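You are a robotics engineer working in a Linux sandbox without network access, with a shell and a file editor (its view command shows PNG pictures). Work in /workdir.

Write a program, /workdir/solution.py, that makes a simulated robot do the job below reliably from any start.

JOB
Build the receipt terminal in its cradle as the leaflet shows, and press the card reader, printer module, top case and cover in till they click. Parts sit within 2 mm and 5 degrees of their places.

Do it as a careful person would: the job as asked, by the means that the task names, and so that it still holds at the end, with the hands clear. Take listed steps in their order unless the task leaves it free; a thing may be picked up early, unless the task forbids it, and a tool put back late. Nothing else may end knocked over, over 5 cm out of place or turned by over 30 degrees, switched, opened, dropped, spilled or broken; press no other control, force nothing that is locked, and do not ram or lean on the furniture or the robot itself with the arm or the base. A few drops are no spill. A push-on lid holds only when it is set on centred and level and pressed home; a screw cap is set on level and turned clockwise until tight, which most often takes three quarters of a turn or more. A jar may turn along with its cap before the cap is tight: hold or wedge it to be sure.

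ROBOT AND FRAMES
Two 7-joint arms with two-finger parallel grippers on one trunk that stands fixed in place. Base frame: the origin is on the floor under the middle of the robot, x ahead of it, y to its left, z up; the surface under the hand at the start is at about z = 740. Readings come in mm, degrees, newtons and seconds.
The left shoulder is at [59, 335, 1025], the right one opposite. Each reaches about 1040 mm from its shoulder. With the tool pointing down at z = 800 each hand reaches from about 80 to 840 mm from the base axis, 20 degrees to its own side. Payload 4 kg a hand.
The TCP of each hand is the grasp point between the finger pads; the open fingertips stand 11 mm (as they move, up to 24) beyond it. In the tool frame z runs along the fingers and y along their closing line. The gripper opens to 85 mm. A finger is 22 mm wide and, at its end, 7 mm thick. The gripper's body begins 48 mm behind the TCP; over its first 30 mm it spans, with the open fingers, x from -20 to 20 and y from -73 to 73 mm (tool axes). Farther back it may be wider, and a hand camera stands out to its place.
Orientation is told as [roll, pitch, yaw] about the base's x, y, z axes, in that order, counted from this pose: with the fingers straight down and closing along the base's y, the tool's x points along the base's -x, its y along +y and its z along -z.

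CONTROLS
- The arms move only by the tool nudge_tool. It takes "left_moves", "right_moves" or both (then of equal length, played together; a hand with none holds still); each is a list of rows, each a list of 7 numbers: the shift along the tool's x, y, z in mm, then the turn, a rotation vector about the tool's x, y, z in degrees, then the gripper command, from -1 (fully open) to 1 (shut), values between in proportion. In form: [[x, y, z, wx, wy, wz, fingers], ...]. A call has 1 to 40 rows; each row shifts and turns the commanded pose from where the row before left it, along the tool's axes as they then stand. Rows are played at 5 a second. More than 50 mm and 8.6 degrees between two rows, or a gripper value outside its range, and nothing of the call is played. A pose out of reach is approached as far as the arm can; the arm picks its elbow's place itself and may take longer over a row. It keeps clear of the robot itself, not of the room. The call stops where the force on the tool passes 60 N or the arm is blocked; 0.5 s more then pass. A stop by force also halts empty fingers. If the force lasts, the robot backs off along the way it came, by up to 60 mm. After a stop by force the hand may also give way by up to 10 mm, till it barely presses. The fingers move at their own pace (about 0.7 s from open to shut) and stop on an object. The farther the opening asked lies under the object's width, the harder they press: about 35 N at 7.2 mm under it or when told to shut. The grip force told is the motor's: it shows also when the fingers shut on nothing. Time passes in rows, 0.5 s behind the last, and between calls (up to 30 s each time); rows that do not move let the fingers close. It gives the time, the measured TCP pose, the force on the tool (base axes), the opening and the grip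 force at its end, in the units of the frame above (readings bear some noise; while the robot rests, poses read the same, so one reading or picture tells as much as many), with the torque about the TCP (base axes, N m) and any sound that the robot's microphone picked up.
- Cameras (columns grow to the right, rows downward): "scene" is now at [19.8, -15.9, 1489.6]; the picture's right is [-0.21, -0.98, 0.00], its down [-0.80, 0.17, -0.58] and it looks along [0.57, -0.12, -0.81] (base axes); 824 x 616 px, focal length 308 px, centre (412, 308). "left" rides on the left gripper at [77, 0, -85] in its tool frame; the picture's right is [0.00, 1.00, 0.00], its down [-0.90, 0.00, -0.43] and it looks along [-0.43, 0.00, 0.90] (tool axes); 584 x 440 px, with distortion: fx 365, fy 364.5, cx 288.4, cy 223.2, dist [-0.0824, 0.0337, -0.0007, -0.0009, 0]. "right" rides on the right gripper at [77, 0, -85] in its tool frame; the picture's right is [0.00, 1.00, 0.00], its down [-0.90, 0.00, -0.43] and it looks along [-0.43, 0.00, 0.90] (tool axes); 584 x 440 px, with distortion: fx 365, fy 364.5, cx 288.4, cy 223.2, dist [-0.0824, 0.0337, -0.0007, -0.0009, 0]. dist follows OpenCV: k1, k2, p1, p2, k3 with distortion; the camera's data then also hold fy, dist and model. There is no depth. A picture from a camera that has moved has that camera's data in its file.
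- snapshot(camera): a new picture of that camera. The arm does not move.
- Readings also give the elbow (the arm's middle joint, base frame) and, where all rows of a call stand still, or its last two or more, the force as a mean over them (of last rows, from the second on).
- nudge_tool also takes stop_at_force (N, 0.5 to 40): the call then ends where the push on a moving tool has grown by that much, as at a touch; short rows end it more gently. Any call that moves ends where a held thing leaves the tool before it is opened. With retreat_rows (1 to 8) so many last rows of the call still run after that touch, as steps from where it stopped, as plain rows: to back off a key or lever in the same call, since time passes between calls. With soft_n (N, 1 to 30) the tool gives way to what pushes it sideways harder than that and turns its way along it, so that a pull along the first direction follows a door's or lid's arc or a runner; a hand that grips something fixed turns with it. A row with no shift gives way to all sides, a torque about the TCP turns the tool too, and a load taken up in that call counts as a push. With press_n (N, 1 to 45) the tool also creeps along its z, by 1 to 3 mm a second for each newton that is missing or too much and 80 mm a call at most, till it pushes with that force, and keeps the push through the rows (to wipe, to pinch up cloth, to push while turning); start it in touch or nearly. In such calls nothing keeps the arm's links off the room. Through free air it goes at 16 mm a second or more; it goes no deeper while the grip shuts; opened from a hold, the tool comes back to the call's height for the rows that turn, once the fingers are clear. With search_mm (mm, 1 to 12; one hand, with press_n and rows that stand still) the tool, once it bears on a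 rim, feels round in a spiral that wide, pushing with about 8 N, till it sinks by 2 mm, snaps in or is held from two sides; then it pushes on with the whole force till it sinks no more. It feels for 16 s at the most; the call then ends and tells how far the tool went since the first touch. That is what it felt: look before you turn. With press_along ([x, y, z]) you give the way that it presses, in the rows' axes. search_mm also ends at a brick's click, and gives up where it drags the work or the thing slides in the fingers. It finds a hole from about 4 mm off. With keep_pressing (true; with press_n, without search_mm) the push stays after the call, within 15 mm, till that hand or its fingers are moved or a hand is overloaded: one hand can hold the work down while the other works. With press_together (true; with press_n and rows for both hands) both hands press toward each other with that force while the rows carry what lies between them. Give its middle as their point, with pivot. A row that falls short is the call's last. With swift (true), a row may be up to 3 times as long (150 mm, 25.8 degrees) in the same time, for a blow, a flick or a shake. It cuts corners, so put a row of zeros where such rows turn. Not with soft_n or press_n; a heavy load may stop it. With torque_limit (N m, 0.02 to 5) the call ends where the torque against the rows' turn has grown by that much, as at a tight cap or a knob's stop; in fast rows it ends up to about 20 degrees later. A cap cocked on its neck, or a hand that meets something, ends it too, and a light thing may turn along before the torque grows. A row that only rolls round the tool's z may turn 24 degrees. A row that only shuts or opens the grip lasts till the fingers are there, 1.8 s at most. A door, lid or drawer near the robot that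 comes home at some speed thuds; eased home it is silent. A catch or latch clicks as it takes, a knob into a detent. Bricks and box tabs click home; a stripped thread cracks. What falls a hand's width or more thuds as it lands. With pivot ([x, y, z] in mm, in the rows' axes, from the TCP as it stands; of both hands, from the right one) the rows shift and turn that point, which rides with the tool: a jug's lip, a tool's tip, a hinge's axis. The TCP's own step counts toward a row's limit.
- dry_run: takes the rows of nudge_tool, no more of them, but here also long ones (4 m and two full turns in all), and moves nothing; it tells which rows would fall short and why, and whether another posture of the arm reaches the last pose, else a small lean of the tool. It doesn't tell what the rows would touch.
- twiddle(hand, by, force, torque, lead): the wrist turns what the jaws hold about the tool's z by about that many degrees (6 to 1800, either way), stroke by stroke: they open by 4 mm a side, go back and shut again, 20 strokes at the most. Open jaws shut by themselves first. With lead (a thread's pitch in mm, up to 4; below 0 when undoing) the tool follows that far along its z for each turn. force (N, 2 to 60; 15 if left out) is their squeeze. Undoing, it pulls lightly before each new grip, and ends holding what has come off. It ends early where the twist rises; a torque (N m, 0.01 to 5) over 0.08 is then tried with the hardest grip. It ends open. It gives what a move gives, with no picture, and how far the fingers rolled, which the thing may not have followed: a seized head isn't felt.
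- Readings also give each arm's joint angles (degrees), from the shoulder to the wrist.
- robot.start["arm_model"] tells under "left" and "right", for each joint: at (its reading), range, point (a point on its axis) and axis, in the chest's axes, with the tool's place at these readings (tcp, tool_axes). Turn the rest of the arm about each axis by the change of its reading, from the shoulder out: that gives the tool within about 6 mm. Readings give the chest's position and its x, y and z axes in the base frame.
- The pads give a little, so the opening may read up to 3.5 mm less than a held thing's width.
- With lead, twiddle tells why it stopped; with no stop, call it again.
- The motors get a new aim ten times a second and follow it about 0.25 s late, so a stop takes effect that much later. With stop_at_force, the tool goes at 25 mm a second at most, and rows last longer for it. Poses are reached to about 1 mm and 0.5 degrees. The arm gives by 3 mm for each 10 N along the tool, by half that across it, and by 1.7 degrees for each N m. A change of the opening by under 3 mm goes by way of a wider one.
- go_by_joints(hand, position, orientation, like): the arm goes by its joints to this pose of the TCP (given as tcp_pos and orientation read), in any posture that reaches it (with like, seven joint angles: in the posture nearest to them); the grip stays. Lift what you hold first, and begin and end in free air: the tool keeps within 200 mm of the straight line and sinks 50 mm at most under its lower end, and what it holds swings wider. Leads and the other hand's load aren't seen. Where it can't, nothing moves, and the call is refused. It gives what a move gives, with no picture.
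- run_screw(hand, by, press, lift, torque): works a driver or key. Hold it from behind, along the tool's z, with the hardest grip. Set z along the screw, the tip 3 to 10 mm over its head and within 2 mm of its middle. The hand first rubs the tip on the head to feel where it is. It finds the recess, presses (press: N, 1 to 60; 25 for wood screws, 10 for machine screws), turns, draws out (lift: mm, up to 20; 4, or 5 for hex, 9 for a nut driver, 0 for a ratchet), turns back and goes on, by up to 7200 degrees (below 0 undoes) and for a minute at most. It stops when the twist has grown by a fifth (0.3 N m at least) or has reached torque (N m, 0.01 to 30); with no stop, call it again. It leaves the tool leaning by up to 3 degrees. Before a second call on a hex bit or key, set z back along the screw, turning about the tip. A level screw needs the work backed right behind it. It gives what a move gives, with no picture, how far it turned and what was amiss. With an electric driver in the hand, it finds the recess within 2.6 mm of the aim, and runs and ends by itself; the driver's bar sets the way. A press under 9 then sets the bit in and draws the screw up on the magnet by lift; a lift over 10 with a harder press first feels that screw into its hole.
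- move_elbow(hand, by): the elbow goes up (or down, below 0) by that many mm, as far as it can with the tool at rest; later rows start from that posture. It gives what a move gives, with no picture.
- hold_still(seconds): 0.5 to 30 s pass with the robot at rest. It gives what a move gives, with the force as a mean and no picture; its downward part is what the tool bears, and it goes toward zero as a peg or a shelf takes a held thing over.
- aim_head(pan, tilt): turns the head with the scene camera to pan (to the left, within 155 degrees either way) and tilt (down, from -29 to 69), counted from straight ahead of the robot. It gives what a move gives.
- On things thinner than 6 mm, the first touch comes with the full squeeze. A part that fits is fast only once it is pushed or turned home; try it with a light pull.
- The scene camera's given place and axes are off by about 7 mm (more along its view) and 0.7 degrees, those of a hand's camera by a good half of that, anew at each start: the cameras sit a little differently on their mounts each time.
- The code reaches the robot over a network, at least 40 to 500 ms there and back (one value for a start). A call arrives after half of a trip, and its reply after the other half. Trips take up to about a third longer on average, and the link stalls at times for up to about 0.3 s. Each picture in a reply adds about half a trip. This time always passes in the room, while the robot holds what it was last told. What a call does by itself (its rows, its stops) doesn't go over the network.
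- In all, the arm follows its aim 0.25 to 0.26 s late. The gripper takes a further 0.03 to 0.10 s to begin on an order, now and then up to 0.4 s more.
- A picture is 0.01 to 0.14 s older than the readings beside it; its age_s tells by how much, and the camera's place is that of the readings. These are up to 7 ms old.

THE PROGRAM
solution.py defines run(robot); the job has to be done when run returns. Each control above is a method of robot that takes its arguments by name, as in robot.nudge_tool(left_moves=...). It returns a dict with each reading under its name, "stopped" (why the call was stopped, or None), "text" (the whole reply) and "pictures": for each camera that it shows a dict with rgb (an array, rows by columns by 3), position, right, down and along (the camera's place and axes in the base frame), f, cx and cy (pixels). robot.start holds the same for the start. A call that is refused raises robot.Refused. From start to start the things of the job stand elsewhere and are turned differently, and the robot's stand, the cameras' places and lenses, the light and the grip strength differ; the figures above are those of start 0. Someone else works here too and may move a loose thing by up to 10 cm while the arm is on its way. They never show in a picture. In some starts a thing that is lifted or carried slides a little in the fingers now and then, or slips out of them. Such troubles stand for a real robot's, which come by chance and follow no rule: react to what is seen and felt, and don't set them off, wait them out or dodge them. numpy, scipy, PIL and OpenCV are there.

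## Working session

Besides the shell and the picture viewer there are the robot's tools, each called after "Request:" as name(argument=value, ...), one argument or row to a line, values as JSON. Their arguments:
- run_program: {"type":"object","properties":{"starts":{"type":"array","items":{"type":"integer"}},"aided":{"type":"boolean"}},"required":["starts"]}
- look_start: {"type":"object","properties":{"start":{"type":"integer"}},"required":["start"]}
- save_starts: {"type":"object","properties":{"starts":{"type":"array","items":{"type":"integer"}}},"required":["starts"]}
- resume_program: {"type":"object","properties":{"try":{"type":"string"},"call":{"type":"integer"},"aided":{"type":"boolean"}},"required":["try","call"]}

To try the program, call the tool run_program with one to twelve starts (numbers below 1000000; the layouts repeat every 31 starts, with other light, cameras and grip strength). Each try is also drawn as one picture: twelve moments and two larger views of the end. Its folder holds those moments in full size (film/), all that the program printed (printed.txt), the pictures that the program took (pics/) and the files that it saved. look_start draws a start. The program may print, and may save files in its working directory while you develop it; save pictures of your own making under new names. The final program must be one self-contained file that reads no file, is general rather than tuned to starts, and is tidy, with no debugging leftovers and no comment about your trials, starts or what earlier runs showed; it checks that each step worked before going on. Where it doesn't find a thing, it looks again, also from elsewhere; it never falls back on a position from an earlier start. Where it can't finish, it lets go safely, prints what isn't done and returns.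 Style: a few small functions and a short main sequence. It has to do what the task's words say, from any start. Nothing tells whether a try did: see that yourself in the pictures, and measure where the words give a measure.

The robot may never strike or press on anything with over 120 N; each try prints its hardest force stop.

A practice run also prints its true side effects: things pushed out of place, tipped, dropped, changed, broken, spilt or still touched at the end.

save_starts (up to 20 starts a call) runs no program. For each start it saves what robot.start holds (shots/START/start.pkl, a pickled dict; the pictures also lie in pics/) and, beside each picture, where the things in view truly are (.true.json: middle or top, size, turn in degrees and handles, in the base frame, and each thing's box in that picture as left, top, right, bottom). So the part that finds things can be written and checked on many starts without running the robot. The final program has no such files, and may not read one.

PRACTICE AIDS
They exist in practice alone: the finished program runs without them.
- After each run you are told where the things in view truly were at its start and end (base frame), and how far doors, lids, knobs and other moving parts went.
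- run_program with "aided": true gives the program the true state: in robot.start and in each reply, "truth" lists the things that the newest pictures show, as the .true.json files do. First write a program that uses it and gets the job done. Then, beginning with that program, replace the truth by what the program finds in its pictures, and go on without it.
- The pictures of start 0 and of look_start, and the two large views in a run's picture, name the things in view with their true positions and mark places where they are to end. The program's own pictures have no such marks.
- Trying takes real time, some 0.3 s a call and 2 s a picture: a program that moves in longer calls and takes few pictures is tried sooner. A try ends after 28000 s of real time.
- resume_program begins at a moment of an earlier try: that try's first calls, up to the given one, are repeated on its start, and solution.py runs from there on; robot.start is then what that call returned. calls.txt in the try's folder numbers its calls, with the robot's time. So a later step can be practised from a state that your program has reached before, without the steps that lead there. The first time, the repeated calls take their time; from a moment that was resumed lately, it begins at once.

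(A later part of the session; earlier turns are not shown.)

```bash
cd /workdir; cat dev/p2_vision.py dev/p3_motion.py
```

```text
def tip_reach(width):
    """How far the fingertips stand beyond the tool point at this opening."""
    return np.interp(width, (0, 10, 25.5, 40.6, 55, 70.7, 85), (23.9, 24.1, 23.9, 22.3, 19.8, 16.0, 10.5))


@functools.cache
def finger_shape(width):
    """The fingers and their links in the tool's axes, drawn a little stout."""
    y, z = width / 2, tip_reach(width)
    return Shape(*mirrored(1, box((-12.5, 12.5), (y - 0.7, y + 9), (z - 40, z + 1), BLACK),
                           prism(0, (-8, 8), np.add((y, z), ((7, 0), (14, -10), (16, -42), (7, -42))), BLACK),
                           box((-15, 15), (y + 1, y + 22), (z - 80, z - 40), BLACK),
                           box((-15, 15), (y + 15, y + 52), (z - 90, z - 48), BLACK)))


# ---------------------------------------------------------------- seeing


class Picture:
    """A camera picture; correction is the camera's true pose in the axes of the reported one."""

    def __init__(self, data, correction=np.eye(4), fingers=()):
        self.rgb = cv2.GaussianBlur(data["rgb"].astype(np.float32), (0, 0), 0.7)
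        self.reported = np.eye(4)
        self.reported[:3, :3] = Rotation.from_matrix(np.c_[data["right"], data["down"], data["along"]]).as_matrix()
        self.reported[:3, 3] = data["position"]
        self.pose = self.reported @ correction
        self.lens = np.array([[data["f"], 0, data["cx"]], [0, data.get("fy", data["f"]), data["cy"]], [0, 0, 1.0]])
        self.dist = np.array(data.get("dist", np.zeros(5)), float)
        self.fingers = list(fingers)

    def project(self, points):
        local = apply(inv(self.pose), points)
        x, y = np.moveaxis(np.clip(local[..., :2] / np.maximum(local[..., 2:], 1), -2, 2), -1, 0)
        k1, k2, p1, p2, k3 = self.dist
        r2 = x * x + y * y
        radial = 1 + r2 * (k1 + r2 * (k2 + r2 * k3))
        bent = np.stack([x * radial + 2 * p1 * x * y + p2 * (r2 + 2 * x * x),
                         y * radial + 2 * p2 * x * y + p1 * (r2 + 2 * y * y)], -1)
        return bent * np.diag(self.lens)[:2] + self.lens[:2, 2]

    def rays(self, pixels):
        straight = cv2.undistortPoints(np.array(pixels, float).reshape(-1, 1, 2), self.lens, self.dist)[:, 0]
        return unit(np.c_[straight, np.ones(len(straight))] @ self.pose[:3, :3].T)

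    def holds(self, pixels, margin=4):
        return np.all((pixels > margin) & (pixels < np.array(self.rgb.shape[1::-1]) - 1 - margin), axis=-1)

    def clear(self):
        """The share of each pixel that the fingers leave free."""
        grid = np.stack(np.meshgrid(*(np.arange(2, size, 4) for size in self.rgb.shape[1::-1])), -1)
        free = render(self.fingers, self.pose[:3, 3], self.rays(grid))[2].reshape(grid.shape[:2]) < 0
        return cv2.resize(cv2.erode(free.astype(np.float32), np.ones((3, 3))), self.rgb.shape[1::-1])

    def shows(self, pixels):
        """Which of a two-dimensional array of pixels lie in the picture, clear of the fingers."""
        return cv2.remap(self.clear, pixels.astype(np.float32), None, cv2.INTER_LINEAR) > 0.9

    def sample(self, pixels):
        """Colours at a two-dimensional array of pixels."""
        return cv2.remap(self.rgb, pixels.astype(np.float32), None, cv2.INTER_LINEAR, borderMode=cv2.BORDER_REPLICATE)


def render(scene, origins, directions):
    """Colour, depth and index of the thing that each ray meets; scene is a list of (shape, pose)."""
    colour, depth = np.zeros((len(directions), 3)), np.full(len(directions), np.inf)
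    index = np.full(len(directions), -1)
    for k, (shape, where) in enumerate(scene):
        starts = np.broadcast_to(apply(inv(where), origins), directions.shape)
        local = directions @ where[:3, :3]
        radius = np.linalg.norm(shape.high - shape.middle)
        near = np.flatnonzero(np.linalg.norm(np.cross(shape.middle - starts, local), axis=1) < radius)
        hit, solid, normal = shape.cast(starts[near], local[near])
        first = hit < depth[near]
        shade = 0.6 + 0.4 * normal[first] @ where[2, :3]
        near = near[first]
        colour[near], depth[near], index[near] = shape.colours[solid[first]] * shade[:, None], hit[first], k
    return colour, depth, index


@dataclass
class Edges:
    """The visible edge points of a shape, and how strongly the picture steps near each."""
    points: np.ndarray
    pixels: np.ndarray
    normals: np.ndarray
    strength: np.ndarray

    @property
    def offsets(self):
        """The offsets along the normals, in pixels, for which the strength is given."""
        return (np.arange(self.strength.shape[1]) - self.strength.shape[1] // 2) / 2

    def nearest_peak(self, around, within):
        """For each point the offset of the best step near the given one, and its strength."""
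        window = np.exp(-0.5 * ((self.offsets - around[:, None]) / within) ** 2)
        peaks = (self.strength >= np.roll(self.strength, 1, 1)) & (self.strength > np.roll(self.strength, -1, 1))
        peaks[:, [0, -1]] = False
        merit = self.strength * window * peaks
        best, rows = merit.argmax(1).clip(1, len(self.offsets) - 2), np.arange(len(around))
        before, at, after = (self.strength[rows, best + k] for k in (-1, 0, 1))
        between = np.clip(0.5 * (before - after) / np.minimum(before - 2 * at + after, -1e-6), -0.5, 0.5)
        return self.offsets[best] + between * (self.offsets[1] - self.offsets[0]), at * (merit.max(1) > 0.02)

    def matches(self):
        """The points, the pixels where the picture shows them, and the normals weighted by trust."""
        found, strength = self.nearest_peak(np.zeros(len(self.points)), 1.3)
        return self.points, self.pixels + found[:, None] * self.normals, self.normals * strength[:, None]


def find_edges(picture, shape, where, scene, reach):
    """Compare the picture with the edges that the shape would show there, up to reach pixels to each side."""
    eye = picture.pose[:3, 3]
    sight = apply(inv(where), eye) - shape.points
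    left, right = np.sum(sight * shape.left, 1) > 0, np.sum(sight * shape.right, 1) > 0
    sharp = np.sum(shape.left * shape.right, 1) < 0.6
    pixels = picture.project(apply(where, shape.points))
    in_shadow = (np.abs(shape.points[:, 2]) <= 0.5) & (tilt_of(where) < 45)
    keep = ((left != right) | (left & sharp)) & picture.holds(pixels) & ~in_shadow
    if not keep.any():
        return None
    points, pixels = shape.points[keep], pixels[keep]
    along = unit(picture.project(apply(where, points + shape.tangents[keep])) - pixels)
    normals = along[:, ::-1] * (-1, 1)
    everything = [(shape, where), *scene, *picture.fingers]
    probes = np.vstack([pixels, pixels + 1.2 * normals, pixels - 1.2 * normals])
    colour, depth, index = (np.stack(np.split(a, 3)) for a in render(everything, eye, picture.rays(probes)))
    step = colour[1] - colour[2]
    keep = ((depth[0] > np.linalg.norm(apply(where, points) - eye, axis=1) - 0.6) & (np.linalg.norm(step, axis=1) > 25)
            & np.all(index <= len(scene), axis=0))
    if keep.sum() < 8:
        return None
    points, pixels, along, normals, step = (a[keep] for a in (points, pixels, along, normals, step))
    offsets = np.arange(-reach - 2, reach + 2.1, 0.5)
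    across = pixels[:, None] + offsets[:, None] * normals[:, None]
    profile = sum(picture.sample(across + k * along[:, None]) for k in (-2, -1, 0, 1, 2)) / 5
    slope = np.gradient(profile, 0.5, axis=1)
    agreeing = np.maximum(np.einsum("nsc,nc->ns", slope, unit(step)), 0)
    strength = 0.8 * agreeing + 0.2 * np.linalg.norm(slope, axis=2)
    return Edges(points, pixels, normals, strength / (strength + 12))


def moved(shape, where, change):
    """The pose after a shift and turn (six numbers) in the shape's own axes, about its middle."""
    return where @ pose(shape.middle + change[:3], change[3:]) @ pose(-shape.middle)


def best_change(edges, jacobian, blur):
    """The change, in units of its spread, that lays the most edge points on steps of the picture."""
    random = np.random.default_rng(0)
    every = 1 + len(jacobian) // 400
    count, jacobian = jacobian.shape[1], jacobian[::every]
    elite, scatter = np.zeros((1, count)), 1.0
    for size in (3000, 1000, 600, 400):
        strength = gaussian_filter1d(edges.strength[::every], 2 * max(blur * scatter, 0.5), axis=1, mode="nearest")
        strength[:, [0, -1]] = 0
        trials = elite[np.arange(size) % len(elite)] + scatter * random.standard_normal((size, count))
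        trials[:len(elite)] = elite
        index = np.rint((trials @ jacobian.T - edges.offsets[0]) * 2).astype(int).clip(0, len(edges.offsets) - 1)
        score = strength[np.arange(len(jacobian)), index].mean(1) - 0.002 * np.sum(trials ** 2, 1)
        elite, scatter = trials[np.argsort(-score)[:12]], scatter * 0.35
    return elite[0]


def fit(pictures, shape, where, scene, spread):
    """Fit the shape's pose to the pictures' edges; spread tells how far off each of its six numbers may be.

    Returns the pose and the share of its edges that the pictures bear out.
    """
    basis = np.diag(np.array(spread, float))[np.flatnonzero(spread)]
    total, support = np.zeros(len(basis)), 0.0
    scale = pictures[0].lens[0, 0] / np.linalg.norm(apply(where, shape.middle) - pictures[0].pose[:3, 3])
    swing = scale * (max(spread[:3]) + np.radians(max(spread[3:])) * np.linalg.norm(shape.high - shape.middle) / 2)
    for reach in (int(min(5 + 3 * swing, 70)), 4, 4):
        here, *nudged = (moved(shape, where, (total + k) @ basis) for k in (0, *np.eye(len(basis)) / 100))
        seen = [(picture, edges) for picture in pictures if (edges := find_edges(picture, shape, here, scene, reach))]
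        if not seen:
            return where, 0.0
        jacobian = np.hstack([[100 * np.sum((picture.project(apply(near, edges.points)) - edges.pixels) * edges.normals, 1)
                               for near in nudged] for picture, edges in seen]).T
        edges = Edges(*map(np.concatenate, zip(*(vars(edges).values() for _, edges in seen))))
        change = best_change(edges, jacobian, swing / 5) if reach > 4 else np.zeros(len(basis))
        for within in (2.0, 1.3, 1.0, 1.0):
            found, strength = edges.nearest_peak(jacobian @ change, within)
            miss = found - jacobian @ change
            weighted = jacobian.T * strength / (1 + (miss / (0.6 * within)) ** 2)
            change += np.linalg.solve(weighted @ jacobian + np.eye(len(basis)), weighted @ miss - total - change)
        total += change
        support = np.mean((strength > 0.25) & (np.abs(miss) < 1.2))
    return moved(shape, where, total @ basis), support


def calibrate(pictures, cradle):
    """The camera's correction and the cradle's pose that explain these pictures best, and the miss in pixels."""
    scene = [(BENCH, cradle)]
    seen = [fit([picture], CRADLE, cradle, scene, (4, 4, 7, 0.3, 0.3, 1.5))[0] for picture in pictures]
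    numbers = np.zeros(9)

    def unpack(numbers):
        return pose(numbers[:3], numbers[3:6]), cradle @ flat(*numbers[6:8], 0, numbers[8])

    def misses(numbers, matches):
        correction, where = unpack(numbers)
        for picture in pictures:
            picture.pose = picture.reported @ correction
        return np.concatenate([np.sum((picture.project(apply(where, points)) - pixels) * normals, 1)
                               for picture, (points, pixels, normals) in zip(pictures, matches)])

    for scale in (3.0, 0.3, 0.3):
        matches = [find_edges(picture, CRADLE, where, scene, 4).matches() for picture, where in zip(pictures, seen)]
        numbers = least_squares(misses, numbers, args=(matches,), loss="cauchy", f_scale=scale, max_nfev=15).x
        miss = np.median(np.abs(misses(numbers, matches)))
        seen = [unpack(numbers)[1]] * len(pictures)
    return *unpack(numbers), miss


# ---------------------------------------------------------------- moving

DOWN = np.diag([-1.0, 1, -1, 1])
CAMERA = np.array([[0, -0.9026, -0.4305, 77], [1, 0, 0, 0], [0, -0.4305, 0.9026, -85], [0, 0, 0, 1]])
WRIST, ARM_REACH = 309.5, 718


class Trouble(Exception):
    """A step did not work, and may be tried again."""


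class Stuck(Exception):
    """The job cannot go on."""


def tool_pose(position, spin, lean=(0, 0, 0)):
    """The tool pointing down, spun about the vertical and then leant by a rotation vector."""
    return pose(position, lean) @ flat(0, 0, 0, spin) @ DOWN


def lean_of(tool):
    return unit(np.cross(tool[:3, 2], (0, 0, 1))) * tilt_of(tool @ DOWN)


class Hand:
    """One arm with its gripper and camera; aim is the pose that it was last told, tool the one that it reads."""

    def __init__(self, robot, side):
        self.robot, self.side, self.sign = robot, side, 1 if side == "left" else -1
        self.shoulder = np.array([59, 335 * self.sign, 1025])
        self.opening, self.correction, self.clicked, self.load = 85, np.eye(4), False, None
        self.read(robot.start)
        self.aim = self.tool

    def read(self, reply):
        turn = Rotation.from_euler("xyz", reply[self.side + "_orientation"], degrees=True).as_rotvec(degrees=True)
        self.tool = pose(reply[self.side + "_tcp_pos"], turn) @ DOWN
        self.width, self.roll = reply[self.side + "_grip_width"], reply[self.side + "_joint angles"][6]
        self.reply = reply
        self.clicked |= "snap" in str(reply.get("heard"))

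    def stretch(self, tool):
        """From the shoulder to the wrist."""
        return apply(tool, (0, 0, -WRIST)) - self.shoulder

    def spin_of(self, tool, roll=0):
        """The tool's spin, counted as the last joint has to follow it, and that joint's angle (near roll)."""
        stretch = self.stretch(tool)
        middle = np.degrees(np.arctan2(stretch[1], stretch[0])) + self.sign * (175 - roll)
        beyond = wrap(yaw_of(pose(turn=-lean_of(tool)) @ tool @ DOWN) - middle)
        return middle + beyond, roll - self.sign * beyond

    def reaches(self, tool):
        stretch = self.stretch(tool)
        return 330 < np.linalg.norm(stretch) < ARM_REACH and stretch[0] > 150 and abs(self.spin_of(tool)[1]) < 173

    def rows_to(self, targets, step):
        """Rows that lead from the aim through the targets."""
        poses, last = [self.aim], np.r_[self.aim[:3, 3], self.spin_of(self.aim, self.roll)[0], lean_of(self.aim)]
        for target in targets:
            goal = np.r_[target[:3, 3], self.spin_of(target)[0], lean_of(target)]
            if abs(wrap(goal[3] - last[3])) < 10 and np.linalg.norm(goal[:3] - last[:3]) < 100:
                goal[3] = last[3] + wrap(goal[3] - last[3])
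            count = 1 + int(max(np.linalg.norm(goal[:3] - last[:3]) / step, np.linalg.norm(goal[3:] - last[3:]) / 8))
            poses += [tool_pose(p[:3], p[3], p[4:]) for p in np.linspace(last, goal, count + 1)[1:]]
            last = goal
        steps = [inv(a) @ b for a, b in zip(poses, poses[1:])]
        return [[*map(float, (*step[:3, 3], *turn_of(step), 1 - self.opening / 42.5))] for step in steps]

    def play(self, rows, **options):
        """Play the rows; tells whether they ran to their end."""
        for first in range(0, len(rows), 40):
            self.read(self.robot.nudge_tool(**{self.side + "_moves": rows[first:first + 40]}, **options))
            if self.load and "left the tool" in str(self.reply["stopped"]):
                raise Trouble(f"the {self.load.part.name} has slipped out")
            if self.reply["stopped"]:
                return False
        return True

    def move(self, *targets, step=40):
        """Go through free air."""
        for _ in range(2):
            done = self.play(self.rows_to(targets, step))
            miss, turn = gap(self.tool, targets[-1])
            if done and miss < 3 and turn < 1.5:
                self.aim = targets[-1]
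                return
            self.aim, targets = self.tool, targets[-1:]
            if not done:
                break
        if miss > 6 or turn > 3:
            raise Trouble(f"the {self.side} hand did not get to its place ({self.reply['stopped']})")

    def creep(self, target, force=5, step=2):
        """Go slowly until something pushes back with this force; tells whether something did."""
        done = self.play(self.rows_to([target], step), stop_at_force=force)
        self.aim = target if done else self.tool
        return not done

    def settle(self):
        self.read(self.robot.hold_still(seconds=0.5))

    def trim(self, target, within):
        """Close in on a near target; each move misses by a little, and the shorter it is the less."""
        for _ in range(4):
            near = np.all(np.abs(self.tool[:3, 3] - target[:3, 3]) < (within, within, 0.6))
            if near and gap(self.tool, target)[1] < 1 or np.linalg.norm(self.reply[self.side + "_force"]) > 6:
                break
            self.aim = self.tool
            self.move(target, step=5)
        self.aim = self.tool

    def push(self, depth):
        """Aim this far below where the tool stands and back; the arm's give makes a force of about 1.5 N a mm."""
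        self.aim = self.tool
        deep = raised(self.aim, -depth)
        self.play(self.rows_to([deep, deep, self.aim], 2.5))
        self.aim = self.tool

    def grip(self, opening):
        self.opening = float(np.clip(opening, 0, 85))
        self.play([[0, 0, 0, 0, 0, 0, 1 - self.opening / 42.5]])

    def holds_something(self):
        return self.width > self.opening + 1.5

    def look(self):
        self.settle()
        reply = self.robot.snapshot(camera=self.side)
        self.clicked |= "snap" in str(reply.get("heard"))
        data, self.aim = dict(reply["pictures"][self.side], position=(self.tool @ CAMERA)[:3, 3]), self.tool
        return Picture(data, self.correction, [(finger_shape(self.width), self.tool)])

    def viewpoint(self, point, distance, roll=140):
        """A pose, as upright as the arm's reach allows, from which the camera faces this point."""
        away = unit((point - self.shoulder) * (1, 1, 0))
        spin = np.degrees(np.arctan2(away[1], away[0])) + self.sign * (175 - roll)
        for lean in range(0, 50, 3):
            tool = tool_pose((0, 0, 0), spin, lean * np.cross(away, (0, 0, 1)))
            tool[:3, 3] = point - apply(tool @ CAMERA, (0, 0, distance))
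            if np.linalg.norm(self.stretch(tool)) < ARM_REACH - 10:
                break
        return tool

    def park(self):
        """Rise and stand by at the hand's own side."""
        spin = self.sign * np.clip(self.sign * self.spin_of(self.aim, self.roll)[0], 40, 320)
        aside = tool_pose((400, 440 * self.sign, 960), spin)
        if gap(self.aim, aside)[0] > 10:
            self.move(raised(self.aim, max(0, 850 - self.aim[2, 3])), aside)
```

```bash
cd /workdir; cat dev/p4_find.py
```

```text
# ---------------------------------------------------------------- finding

BENCH_HEIGHT = 740
TABLE = [(BENCH, flat(0, 0, BENCH_HEIGHT))]
ON_PLANE, FREE = np.array([1, 1, 0, 0, 0, 1]), np.ones(6)
CELL = 2.5
UPRIGHT, OVERTURNED = (0, 0, 0), ((180, 0, 0), (90, 0, 0), (-90, 0, 0), (0, 90, 0), (0, -90, 0))


def tone(colours):
    """Colours on a scale on which hue counts for more than shade."""
    logs = np.log(colours.astype(np.float32) + 30)
    return logs - 0.7 * logs.mean(-1, keepdims=True) - 1.4


def likeness(picture, shape, where, scene):
    """How well the picture's colours agree with the shape standing there (1 at best), by how much that is better
    than with the scene alone, and what share of the shape is in view."""
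    spans, up = list(np.linspace(shape.low - 7, shape.high + 7, 40).T), np.abs(where[2, :3]).argmax()
    spans[up] = shape.top if tilt_of(where) < 45 else shape.middle[up]
    pixels = picture.project(apply(where, np.stack(np.meshgrid(*spans), -1).reshape(-1, 3)))
    pixels = pixels[picture.shows(pixels[None])[0]]
    if len(pixels) < 300:
        return 0.0, 0.0, 0.0
    (own, depth, _), (rest, behind, _) = (render(things, picture.pose[:3, 3], picture.rays(pixels))
                                          for things in ([(shape, where)], scene))
    tones = map(tone, (picture.sample(pixels[None])[0], np.where((depth < behind)[:, None], own, rest), rest))
    seen, drawn, without = (unit((a - a.mean(0)).ravel()) for a in tones)
    return seen @ drawn, seen @ drawn - max(seen @ without, 0), len(pixels) / 40 ** 2


def mean_likeness(pictures, shape, where, scene):
    """The same over several pictures, with the share of the one that shows most."""
    alike, gain, shares = np.transpose([likeness(picture, shape, where, scene) for picture in pictures])
    return *np.array([alike, gain]) @ shares / (shares.sum() + 1e-9), shares.max()


def measure(pictures, shape, starts, scene, spread):
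    """Fit the shape from each of these poses; returns the best pose and its merit, from edges and colours together."""
    results = []
    for start in starts:
        where, support = fit(pictures, shape, start, scene, spread)
        alike, gain, share = mean_likeness(pictures, shape, where, scene)
        merit = (alike + support) / 2 * np.clip(gain / 0.12, 0, 1) * min(share / 0.7, 1)
        sunk = max(BENCH_HEIGHT - 2 - shape.lowest(where), 0)
        results.append((where, merit - min(tilt_of(where), 30) / 1000 - sunk / 50))
    return best_of(results)


def best_of(results):
    return max(results, key=lambda result: result[1], default=(None, 0.0))


def both_ways(where):
    return [where, where @ flat(0, 0, 0, 180)]


@functools.cache
def top_view(shape, turn, yaw):
    """The shape on the bench from straight above: three planes of contrast, rows along x and columns along y."""
    where = flat(0, 0, 0, yaw) @ shape.laid(turn)
    half = np.abs(apply(where, shape.corners)).max(0) + 7
    x, y = (np.arange(-round(h / CELL), round(h / CELL) + 1) * CELL for h in half[:2])
    origins = np.stack(np.meshgrid(x, y, 200, indexing="ij"), -1).reshape(-1, 3)
    colour = render([(shape, where), (BENCH, np.eye(4))], origins, np.tile((0, 0, -1.0), (len(origins), 1)))[0]
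    view = tone(cv2.GaussianBlur(colour.reshape(len(x), len(y), 3), (0, 0), 0.6))
    return (view - view.mean((0, 1))).transpose(2, 0, 1)


def match_maps(picture, shape, turn, grid):
    """For each heading, how like the shape's top view the picture is round each point of this level grid."""
    pixels = picture.project(grid)
    view, shown = tone(cv2.GaussianBlur(picture.sample(pixels), (0, 0), 0.6)), picture.shows(pixels)
    view[~shown] = np.median(view[shown], axis=0)
    spectrum, squares, maps = rfft2(view.transpose(2, 0, 1)), np.sum(view ** 2, 2), []
    for yaw in range(0, 360, 12):
        template = top_view(shape, turn, yaw)
        size = np.array(template.shape[1:])
        product = irfft2(np.sum(spectrum * rfft2(template, view.shape[:2]).conj(), 0)) / size.prod()
        means, power = (cv2.blur(a, size[::-1].tolist()) for a in (view, squares))
        drawn = 3 * np.mean(template ** 2)
        seen = np.maximum(power - np.einsum("rck,rck->rc", means, means), 0.2 * drawn)
        maps.append(np.pad(product[:1 - size[0], :1 - size[1]], np.c_[size // 2, size // 2]) / np.sqrt(drawn * seen))
    return np.array(maps)


def sightings(pictures, shape, turn, height, cells):
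    """Where the pictures together look most like the turned shape standing at this height, as (match, pose)."""
    eye, ahead, laid = pictures[0].pose[:3, 3], pictures[0].pose[:3, 2], shape.laid(turn)
    top = shape.top if turn == UPRIGHT else 2 * apply(laid, shape.middle)[2]
    middle = eye + ahead * (height + top - eye[2]) / ahead[2]
    grid = middle + CELL * np.dstack([*np.indices((cells, cells)) - cells / 2, np.zeros((cells, cells))])
    maps = sum(match_maps(picture, shape, turn, grid) for picture in pictures) / len(pictures)
    best, yaws = maps.max(0), 12 * maps.argmax(0)
    peaks = zip(*np.nonzero((best == cv2.dilate(best, np.ones((11, 11)))) & (best > 0.12)))
    return [(best[peak], flat(*grid[peak][:2], height, yaws[peak]) @ laid) for peak in peaks]


def detect(pictures, shape, heights, scene, allowed=lambda where: True):
    """The shape's most likely level pose in any one of these pictures, among those allowed, and its merit."""
    found = [(match, where, picture) for picture in pictures for height in heights
             for match, where in sightings([picture], shape, UPRIGHT, height, 256) if allowed(where)]
    results = []
    for _, where, picture in sorted(found, key=lambda sighting: -sighting[0])[:16]:
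        results.append(measure([picture], shape, both_ways(where), scene, (4, 4, 0, 0, 0, 6)))
        if len(results) > 3 and best_of(results)[1] > 0.7:
            break
    return best_of(results)


def tilted_starts(pictures, shape, turn, scene, allowed):
    """Rough poses, at any height and tilt, in which the turned shape would look like the pictures; the best first."""
    found = [(match, where) for height in range(BENCH_HEIGHT, BENCH_HEIGHT + 65, 8)
             for match, where in sightings(pictures, shape, turn, height, 128) if allowed(where)]
    starts = []
    for _, where in sorted(found, key=lambda sighting: -sighting[0])[:12]:
        middle = apply(where, shape.middle)
        starts += [pose(middle, (x, y, 0)) @ flat(0, 0, 0, yaw) @ pose(-middle) @ where
                   for x in (-20, 0, 20) for y in (-20, 0, 20) for yaw in (0, 180)]
    return sorted(starts, key=lambda start: -np.prod(mean_likeness(pictures, shape, start, scene)[1:]))


def detect_askew(pictures, shape, scene, allowed):
    """The pose and merit of a shape that may lie anyhow and on other things, from views of one place from all sides."""
    results = []
    for turn in (UPRIGHT, *OVERTURNED):
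        rough = [measure(pictures, shape, [start], scene, (4, 4, 4, 7, 7, 7))
                 for start in tilted_starts(pictures, shape, turn, scene, allowed)[:10]]
        for where, _ in sorted(rough, key=lambda result: -result[1])[:2]:
            flips = [moved(shape, where, np.r_[0, 0, 0, flip]) for flip in (UPRIGHT, *180 * np.eye(3))]
            results.append(measure(pictures, shape, flips, scene, (2, 2, 2, 4, 4, 4)))
        results = [(where, merit) for where, merit in results + rough if allowed(where)]
        if best_of(results)[1] > 0.7:
            break
    return best_of(results)
```

```bash
cd /workdir; cat dev/p5_work.py
```

```text
# ---------------------------------------------------------------- the parts

@dataclass(frozen=True)
class Grip:
    """A hold on a part, in the part's axes."""
    tips: tuple                  # where the fingertips are
    axis: int                    # the axis along which they close
    width: float
    lean: float = 24             # how far the hand may lean about that axis
    cost: float = 0
    up: tuple = field(default=(0, 0, 1), compare=False)

    def tool(self, flip, lean):
        """The tool's pose; flip (1 or -1) tells which way round the hand stands."""
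        tips, closing = np.eye(4), flip * np.eye(3)[self.axis]
        tips[:3] = np.c_[np.cross(closing, self.up), closing, self.up, self.tips]
        leant = pose((0, 0, 11 * abs(np.sin(np.radians(lean)))), (0, lean, 0))
        return tips @ leant @ DOWN @ flat(0, 0, -tip_reach(self.width - 1))


@dataclass(eq=False)
class Part:
    """A part of the terminal and how it goes in."""
    name: str
    shape: Shape
    seat: tuple                  # its x and z in the case
    entry: float                 # the height over the seat at which it meets its neighbours
    grips: list                  # the holds for which the case has room
    press: tuple = None          # for a part that clicks, the x and z at which a fingertip can press it
    turns: tuple = (0,)          # the ways round that it may sit
    slant: float = 0             # how far behind the seat it has to come in
    landing: np.ndarray = field(default_factory=pose)    # where it is let go, seen from the seat
    rest: float = 0              # how high over the bench it is laid out
    where: np.ndarray = None
    seated: bool = False
    doubts: int = 0              # how often it has been left in the case in vain
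    missed: list = field(default_factory=list)           # the grips that have come to nothing

    def lies_flat(self):
        height = self.where[2, 3] - BENCH_HEIGHT
        return tilt_of(self.where) < 0.01 and min(abs(height), abs(height - self.rest)) < 0.01

    def spare_grips(self):
        """Holds across the whole part as it lies now, for setting it down in a better way."""
        shape, vertical = self.shape, self.where[2, :3]
        waist = (*shape.middle[:2], shape.solids[0][0][:, 2].mean())
        for axis in np.flatnonzero((shape.size < 80) & (np.abs(vertical) < 0.75)):
            along = unit(np.cross(np.eye(3)[axis], vertical))
            up = np.cross(along, np.eye(3)[axis])
            for shift, depth in itertools.product((0, -0.25, 0.25), (6, 2.7)):
                tips = (shape.middle if axis == 2 else waist) + shift * along * shape.size - depth * up
                yield Grip(tuple(np.round(2 * tips) / 2), axis, shape.size[axis], 45, 12 + 24 * abs(shift) - depth, up)


def parts_list():
    """The parts in the leaflet's order."""
    nose_up = pose((13.6, 0, 0), (0, 12, 0)) @ flat(-14, 0, 0)
    return [
        Part("card reader", READER, (-77.8, 11), 5, [Grip((0, 0, 3.5), 0, 28, 9)], press=(0, 9.7), landing=nose_up),
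        Part("battery", BATTERY, (-16, 11), 7, [Grip((-7, 0, 7.5), 1, 38, 21)]),
        Part("main board", BOARD, (-36, 30), 6, [Grip((0, 0, -4), 1, 56), Grip((0, 0, -0.7), 1, 56, 6, 5)], rest=14),
        Part("printer module", PRINTER, (69.5, 11), 24, [Grip((1.5, 0, 23), 1, 71)], press=(-16, 31.4)),
        Part("keypad", KEYPAD, (-68, 35.5), 8, [Grip((0, 0, 5.5), 0, 51.4, 12)]),
        Part("display", DISPLAY, (-3, 35.5), 8, [Grip((0, 0, -0.7), 1, 76, 6)], turns=(0, 180)),
        Part("top case", TOP_CASE, (-35.5, 30), 18, [Grip((-7, 0, 18), 1, 78, 18)], press=(6.5, 16.2)),
        Part("paper roll", ROLL, (78, 15), 26, [Grip((0, 0, 20), 1, 57)], turns=(0, 180), landing=flat(0, 0, 7.5)),
        Part("cover", COVER, (69.5, 30), 24, [Grip((0, 0, 26), 1, 32), Grip((0, 0, 26), 0, 12, 24, 5)],
             press=(0, 35), slant=1.4)]


class Bench:
    """What is known of the things on the bench; the case lies in the cradle with a little play."""

    def __init__(self, robot):
        self.hands, self.parts = [Hand(robot, "left"), Hand(robot, "right")], parts_list()
        self.cradle, self.case, self.fixtures, self.shaken = None, None, [], False

    def scene(self, without=None):
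        things = [*TABLE, (NEST, self.cradle), (CASE, self.case), *self.fixtures]
        things += [(part.shape, part.where) for part in self.parts]
        return [(shape, where) for shape, where in things if shape is not without and where is not None]

    def seats(self, part):
        return [self.case @ flat(part.seat[0], 0, part.seat[1], turn) for turn in part.turns]

    def carry_height(self, part):
        return max(apply(where, shape.corners)[:, 2].max() for shape, where in self.scene(part.shape)) + 22

    def clicked(self):
        return any(hand.clicked for hand in self.hands)

    def nearest_hand(self, point):
        return min(self.hands, key=lambda hand: np.linalg.norm(point - hand.shoulder))

    def travel(self, hand, target):
        """Take the hand across the bench, with the other one out of the way and keeping off the leaflet."""
        self.hands[hand is self.hands[0]].park()
        limit = 700 if self.cradle is None else self.cradle[0, 3] + 130
        hand.move(*(flat(limit - tool[0, 3], 0, 0) @ tool for tool in (hand.aim, target)
                    if tool[0, 3] > limit and gap(hand.aim, target)[1] > 20), target)

    def views(self, hand, point, rolls, distance=220):
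        """Pictures of the point from the sides that these angles of the last joint give, as far as there is room."""
        pictures, hand.opening = [], 85
        for roll in rolls:
            tool = hand.viewpoint(point, distance, roll)
            if clearance(tool, 85, [(LEAFLET, self.cradle)]) > 15:
                self.travel(hand, tool)
                pictures.append(hand.look())
        return pictures


# ---------------------------------------------------------------- surveying

def survey(bench):
    """Pictures of the whole bench from both hands."""
    pictures = []
    for hand in bench.hands:
        hand.opening = 85
        for x, y in ((420, 340), (650, 330), (650, 110), (420, 110)):
            bench.travel(hand, tool_pose((x, y * hand.sign, 1005), 15 * hand.sign * (y > 200)))
            pictures.append((hand, hand.look()))
    return pictures


def calibrate_hand(bench, hand):
    """Look at the cradle from all round, to learn where it is and how the camera sits on the hand."""
    views = ((150, 260, -60), (100, 190, 60), (40, 260, 60), (-20, 190, -60), (-80, 260, -60), (-140, 190, 60))
    for _ in range(3):
        pictures = [picture for roll, distance, x in views
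                    for picture in bench.views(hand, apply(bench.cradle, (x, 0, 20)), [roll], distance)]
        hand.correction, bench.cradle, miss = calibrate(pictures, bench.cradle)
        note("calibrated", hand.side, six(hand.correction), six(bench.cradle), round(miss, 2))
        if miss < 0.5:
            return
    raise Stuck(f"the {hand.side} camera's pictures of the cradle do not agree")


def open_ground(bench, part, ruled_out=()):
    """A test for the places where the part could be: round the cradle, off the leaflets, and not in another thing."""
    others = [other.where for other in bench.parts if other is not part and other.where is not None and not other.seated]

    def allowed(where):
        x, y, _ = apply(inv(bench.cradle) @ where, part.shape.middle)
        in_cradle = abs(x) < 118 and abs(y) < 52 and part.shape.lowest(where) < BENCH_HEIGHT + 5
        in_leaflet = x > 195 and (abs(y) < 205 or y < -370)
        return (abs(y) < 500 and not in_cradle and not in_leaflet
                and all(gap(where, other)[0] > 25 for other in (*others, *ruled_out)))

    return allowed


def spot_part(bench, part, pictures, ruled_out=()):
    """Pick the part out in pictures of the whole bench; a faint likeness counts only where it is known to be missing."""
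    heights = {BENCH_HEIGHT, BENCH_HEIGHT + part.rest}
    where, merit = detect(pictures, part.shape, heights, bench.scene(part.shape), open_ground(bench, part, ruled_out))
    note("spotted", part.name, where is not None and six(where), round(merit, 2))
    if merit > (0.2 if ruled_out else 0.5):
        part.where = where


def get_bearings(bench):
    """Find the cradle, calibrate both cameras on it and find the parts."""
    for _ in range(2):
        views = survey(bench)
        where, merit = detect([picture for _, picture in views], CRADLE, [BENCH_HEIGHT], TABLE)
        if merit > 0.5:
            break
    else:
        raise Stuck("the cradle is not to be seen")
    bench.cradle = where
    for hand in bench.hands[::-1]:
        calibrate_hand(bench, hand)
    bench.case = bench.cradle
    for hand, picture in views:
        picture.pose = picture.reported @ hand.correction
    for part in sorted(bench.parts, key=lambda part: part.shape is PRINTER):
        spot_part(bench, part, [picture for _, picture in views])
    bench.fixtures = [(BOARD_REST, part.where) for part in bench.parts if part.rest and part.where is not None]


def level_pose(part, where):
    """The nearest pose in which the part lies flat on the bench or on its rest."""
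    x, y, z = apply(where, part.shape.middle) - part.shape.middle * (0, 0, 1)
    level = flat(x, y, min((BENCH_HEIGHT, BENCH_HEIGHT + part.rest), key=lambda height: abs(height - z)), yaw_of(where))
    return level @ flat(*-part.shape.middle[:2], 0)


def examine(bench, part):
    """Look for the part from close by, round where it is thought to be; tells whether it is there."""
    shape, scene = part.shape, bench.scene(part.shape)
    point = apply(level_pose(part, part.where), shape.middle)
    hand = bench.nearest_hand(point)
    pictures = bench.views(hand, point, (20, 140)) or bench.views(hand, point, (175,), 300)
    where, merit = measure(pictures, shape, both_ways(level_pose(part, part.where)), scene, (4, 4, 0, 0, 0, 4))
    note("close", part.name, six(where), round(merit, 2))
    if merit < 0.62 or not part.lies_flat():
        pictures += bench.views(hand, point, (80, -100), 290)
        where, merit = detect_askew(pictures, shape, scene, open_ground(bench, part))
        note("askew", part.name, where is not None and six(where), round(merit, 2))
        if where is not None:
            level, level_merit = measure(pictures, shape, both_ways(level_pose(part, where)), scene, 2 * ON_PLANE)
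            note("level", six(level), round(level_merit, 2))
            where, merit = best_of([(where, merit), (level, level_merit + 0.04)])
    if merit < 0.52:
        return False
    spin = np.degrees(np.arctan2(where[2, 0], where[2, 2])) * (shape is ROLL)
    part.where = moved(shape, where, np.array((0, 0, 0, 0, spin, 0)))
    return True


def locate(bench, part):
    """Measure where the part lies; if it is not where it was, look for it all over the bench and in the case."""
    ruled_out = []
    for attempt in range(5):
        if part.where is not None:
            if examine(bench, part):
                return
            ruled_out.append(part.where)
        if attempt in (1, 3):
            part.where = bench.cradle @ flat(55 * (attempt - 2), 0, 30)
        else:
            spot_part(bench, part, [picture for _, picture in survey(bench)], ruled_out)
    raise Stuck(f"the {part.name} is not to be seen")


# ---------------------------------------------------------------- planning

HAND_BODY = Shape(box((-20, 20), (-73, 73), (-78, -48), BLACK), box((-40, 100), (-40, 40), (-200, -70), BLACK))


@dataclass
class Plan:
    """One hand takes a part with this grip (tool is its pose in the part's axes) and brings it to the goal."""
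    cost: float
    hand: Hand
    grip: Grip
    tool: np.ndarray
    goal: np.ndarray
    seats: bool


def clearance(tool, opening, things):
    """How far the hand stays from these things."""
    fingers, room = finger_shape(opening), np.inf
    points = np.vstack([fingers.corners, fingers.points[::3], HAND_BODY.points[::4]])
    for shape, where in things:
        relative = inv(where) @ tool
        if np.linalg.norm(relative[:3, 3] - shape.middle) < 110 + 2 * tilt_of(tool @ DOWN) + np.linalg.norm(shape.size) / 2:
            room = min(room, shape.clearance(apply(relative, points)), fingers.clearance(apply(inv(relative), shape.points)))
    return room


def awkwardness(hand, grip, tool, lift, things):
    """The cost of holding a part with the tool at this pose, among these things; inf where the hand cannot."""
    above, lean = raised(tool, lift), max(tilt_of(tool @ DOWN) - 25, 0)
    if lean > 30 or finger_shape(grip.width).lowest(tool) < BENCH_HEIGHT - 3 or HAND_BODY.lowest(tool) < BENCH_HEIGHT + 10:
        return np.inf
    if not (hand.reaches(tool) and hand.reaches(above)):
        return np.inf
    room = clearance(tool, min(grip.width + 6, 85), things)
    stretch, roll = np.linalg.norm(hand.stretch(above)), abs(hand.spin_of(tool)[1]) + 1.5 * lean
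    across = -hand.sign * tool[1, 3]
    return (3 * max(5 - room, 0) ** 2 + max(stretch - 690, 0) / 3 + max(roll - 155, 0) / 2 + max(across - 120, 0) / 4
            + lean / 2)


def best_plan(bench, part, start, grips, goals, seats):
    """The best way to take the part in one of these grips from start to one of the goals, given as (pose, cost)."""
    best, height = Plan(np.inf, None, None, None, None, seats), bench.carry_height(part)
    leaflet = [(LEAFLET, bench.cradle)]
    things = leaflet + bench.scene(part.shape)[1:]
    for share, grip, hand, flip in itertools.product(sorted(range(-6, 7), key=abs), grips, bench.hands, (1, -1)):
        tool = grip.tool(flip, share * grip.lean / 6)
        cost = grip.cost + 3 * abs(share) + 10 * part.missed.count(grip) ** 2
        if cost + min(extra for _, extra in goals) < best.cost:
            cost += awkwardness(hand, grip, start @ tool, height - part.shape.lowest(start), things)
        for goal, extra in goals:
            if cost + extra < best.cost:
                end, near = (goal @ part.landing, leaflet) if seats else (goal, things)
                total = cost + extra + awkwardness(hand, grip, end @ tool, height - part.shape.lowest(end), near)
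                best = min(best, Plan(total, hand, grip, tool, goal, seats), key=lambda plan: plan.cost)
    return best


def seating_plan(bench, part, start):
    return best_plan(bench, part, start, part.grips, [(seat, 0) for seat in bench.seats(part)], True)


def free_places(bench, part):
    """The part at every heading on the roomiest spot in front of the cradle.

    An overturned part may also be set down on an edge, from which it falls on its feet, or on a side.
    """
    things = bench.scene(part.shape)[1:]

    def merit(point):
        room = min(np.linalg.norm(apply(where, shape.points)[:, :2] - point[:2], axis=1).min() for shape, where in things)
        return min(room - np.linalg.norm(part.shape.high[:2]), 45) - abs(point[1]) / 10 + point[0] / 50

    spot = max((apply(bench.cradle, (x, y, 0)) for x in range(-250, -160, 20) for y in range(-300, 301, 20)), key=merit)
    turns = [UPRIGHT]
    if tilt_of(part.where) > 40:
        turns += [*OVERTURNED, *(share * np.array(turn) for turn in OVERTURNED[1:] for share in (0.55, 0.78))]
    return [flat(*spot, yaw) @ part.shape.laid(turn) for turn in turns for yaw in range(0, 360, 30)]


def choose_plan(bench, part):
    """Straight into the case if that goes well; else first to a spot from which it does."""
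    plans = [seating_plan(bench, part, part.where)] if part.lies_flat() else []
    if not plans or plans[0].cost > 25:
        places = [(place, 25 + tilt_of(place) if tilt_of(place) > 1 else 10 + seating_plan(bench, part, place).cost)
                  for place in free_places(bench, part)]
        grips = [*part.grips * int(tilt_of(part.where) < 60), *part.spare_grips()]
        plans.append(best_plan(bench, part, part.where, grips, places, False))
    plan = min(plans, key=lambda plan: plan.cost)
    if plan.cost == np.inf:
        raise Stuck(f"the {part.name} is out of reach")
    return plan
```

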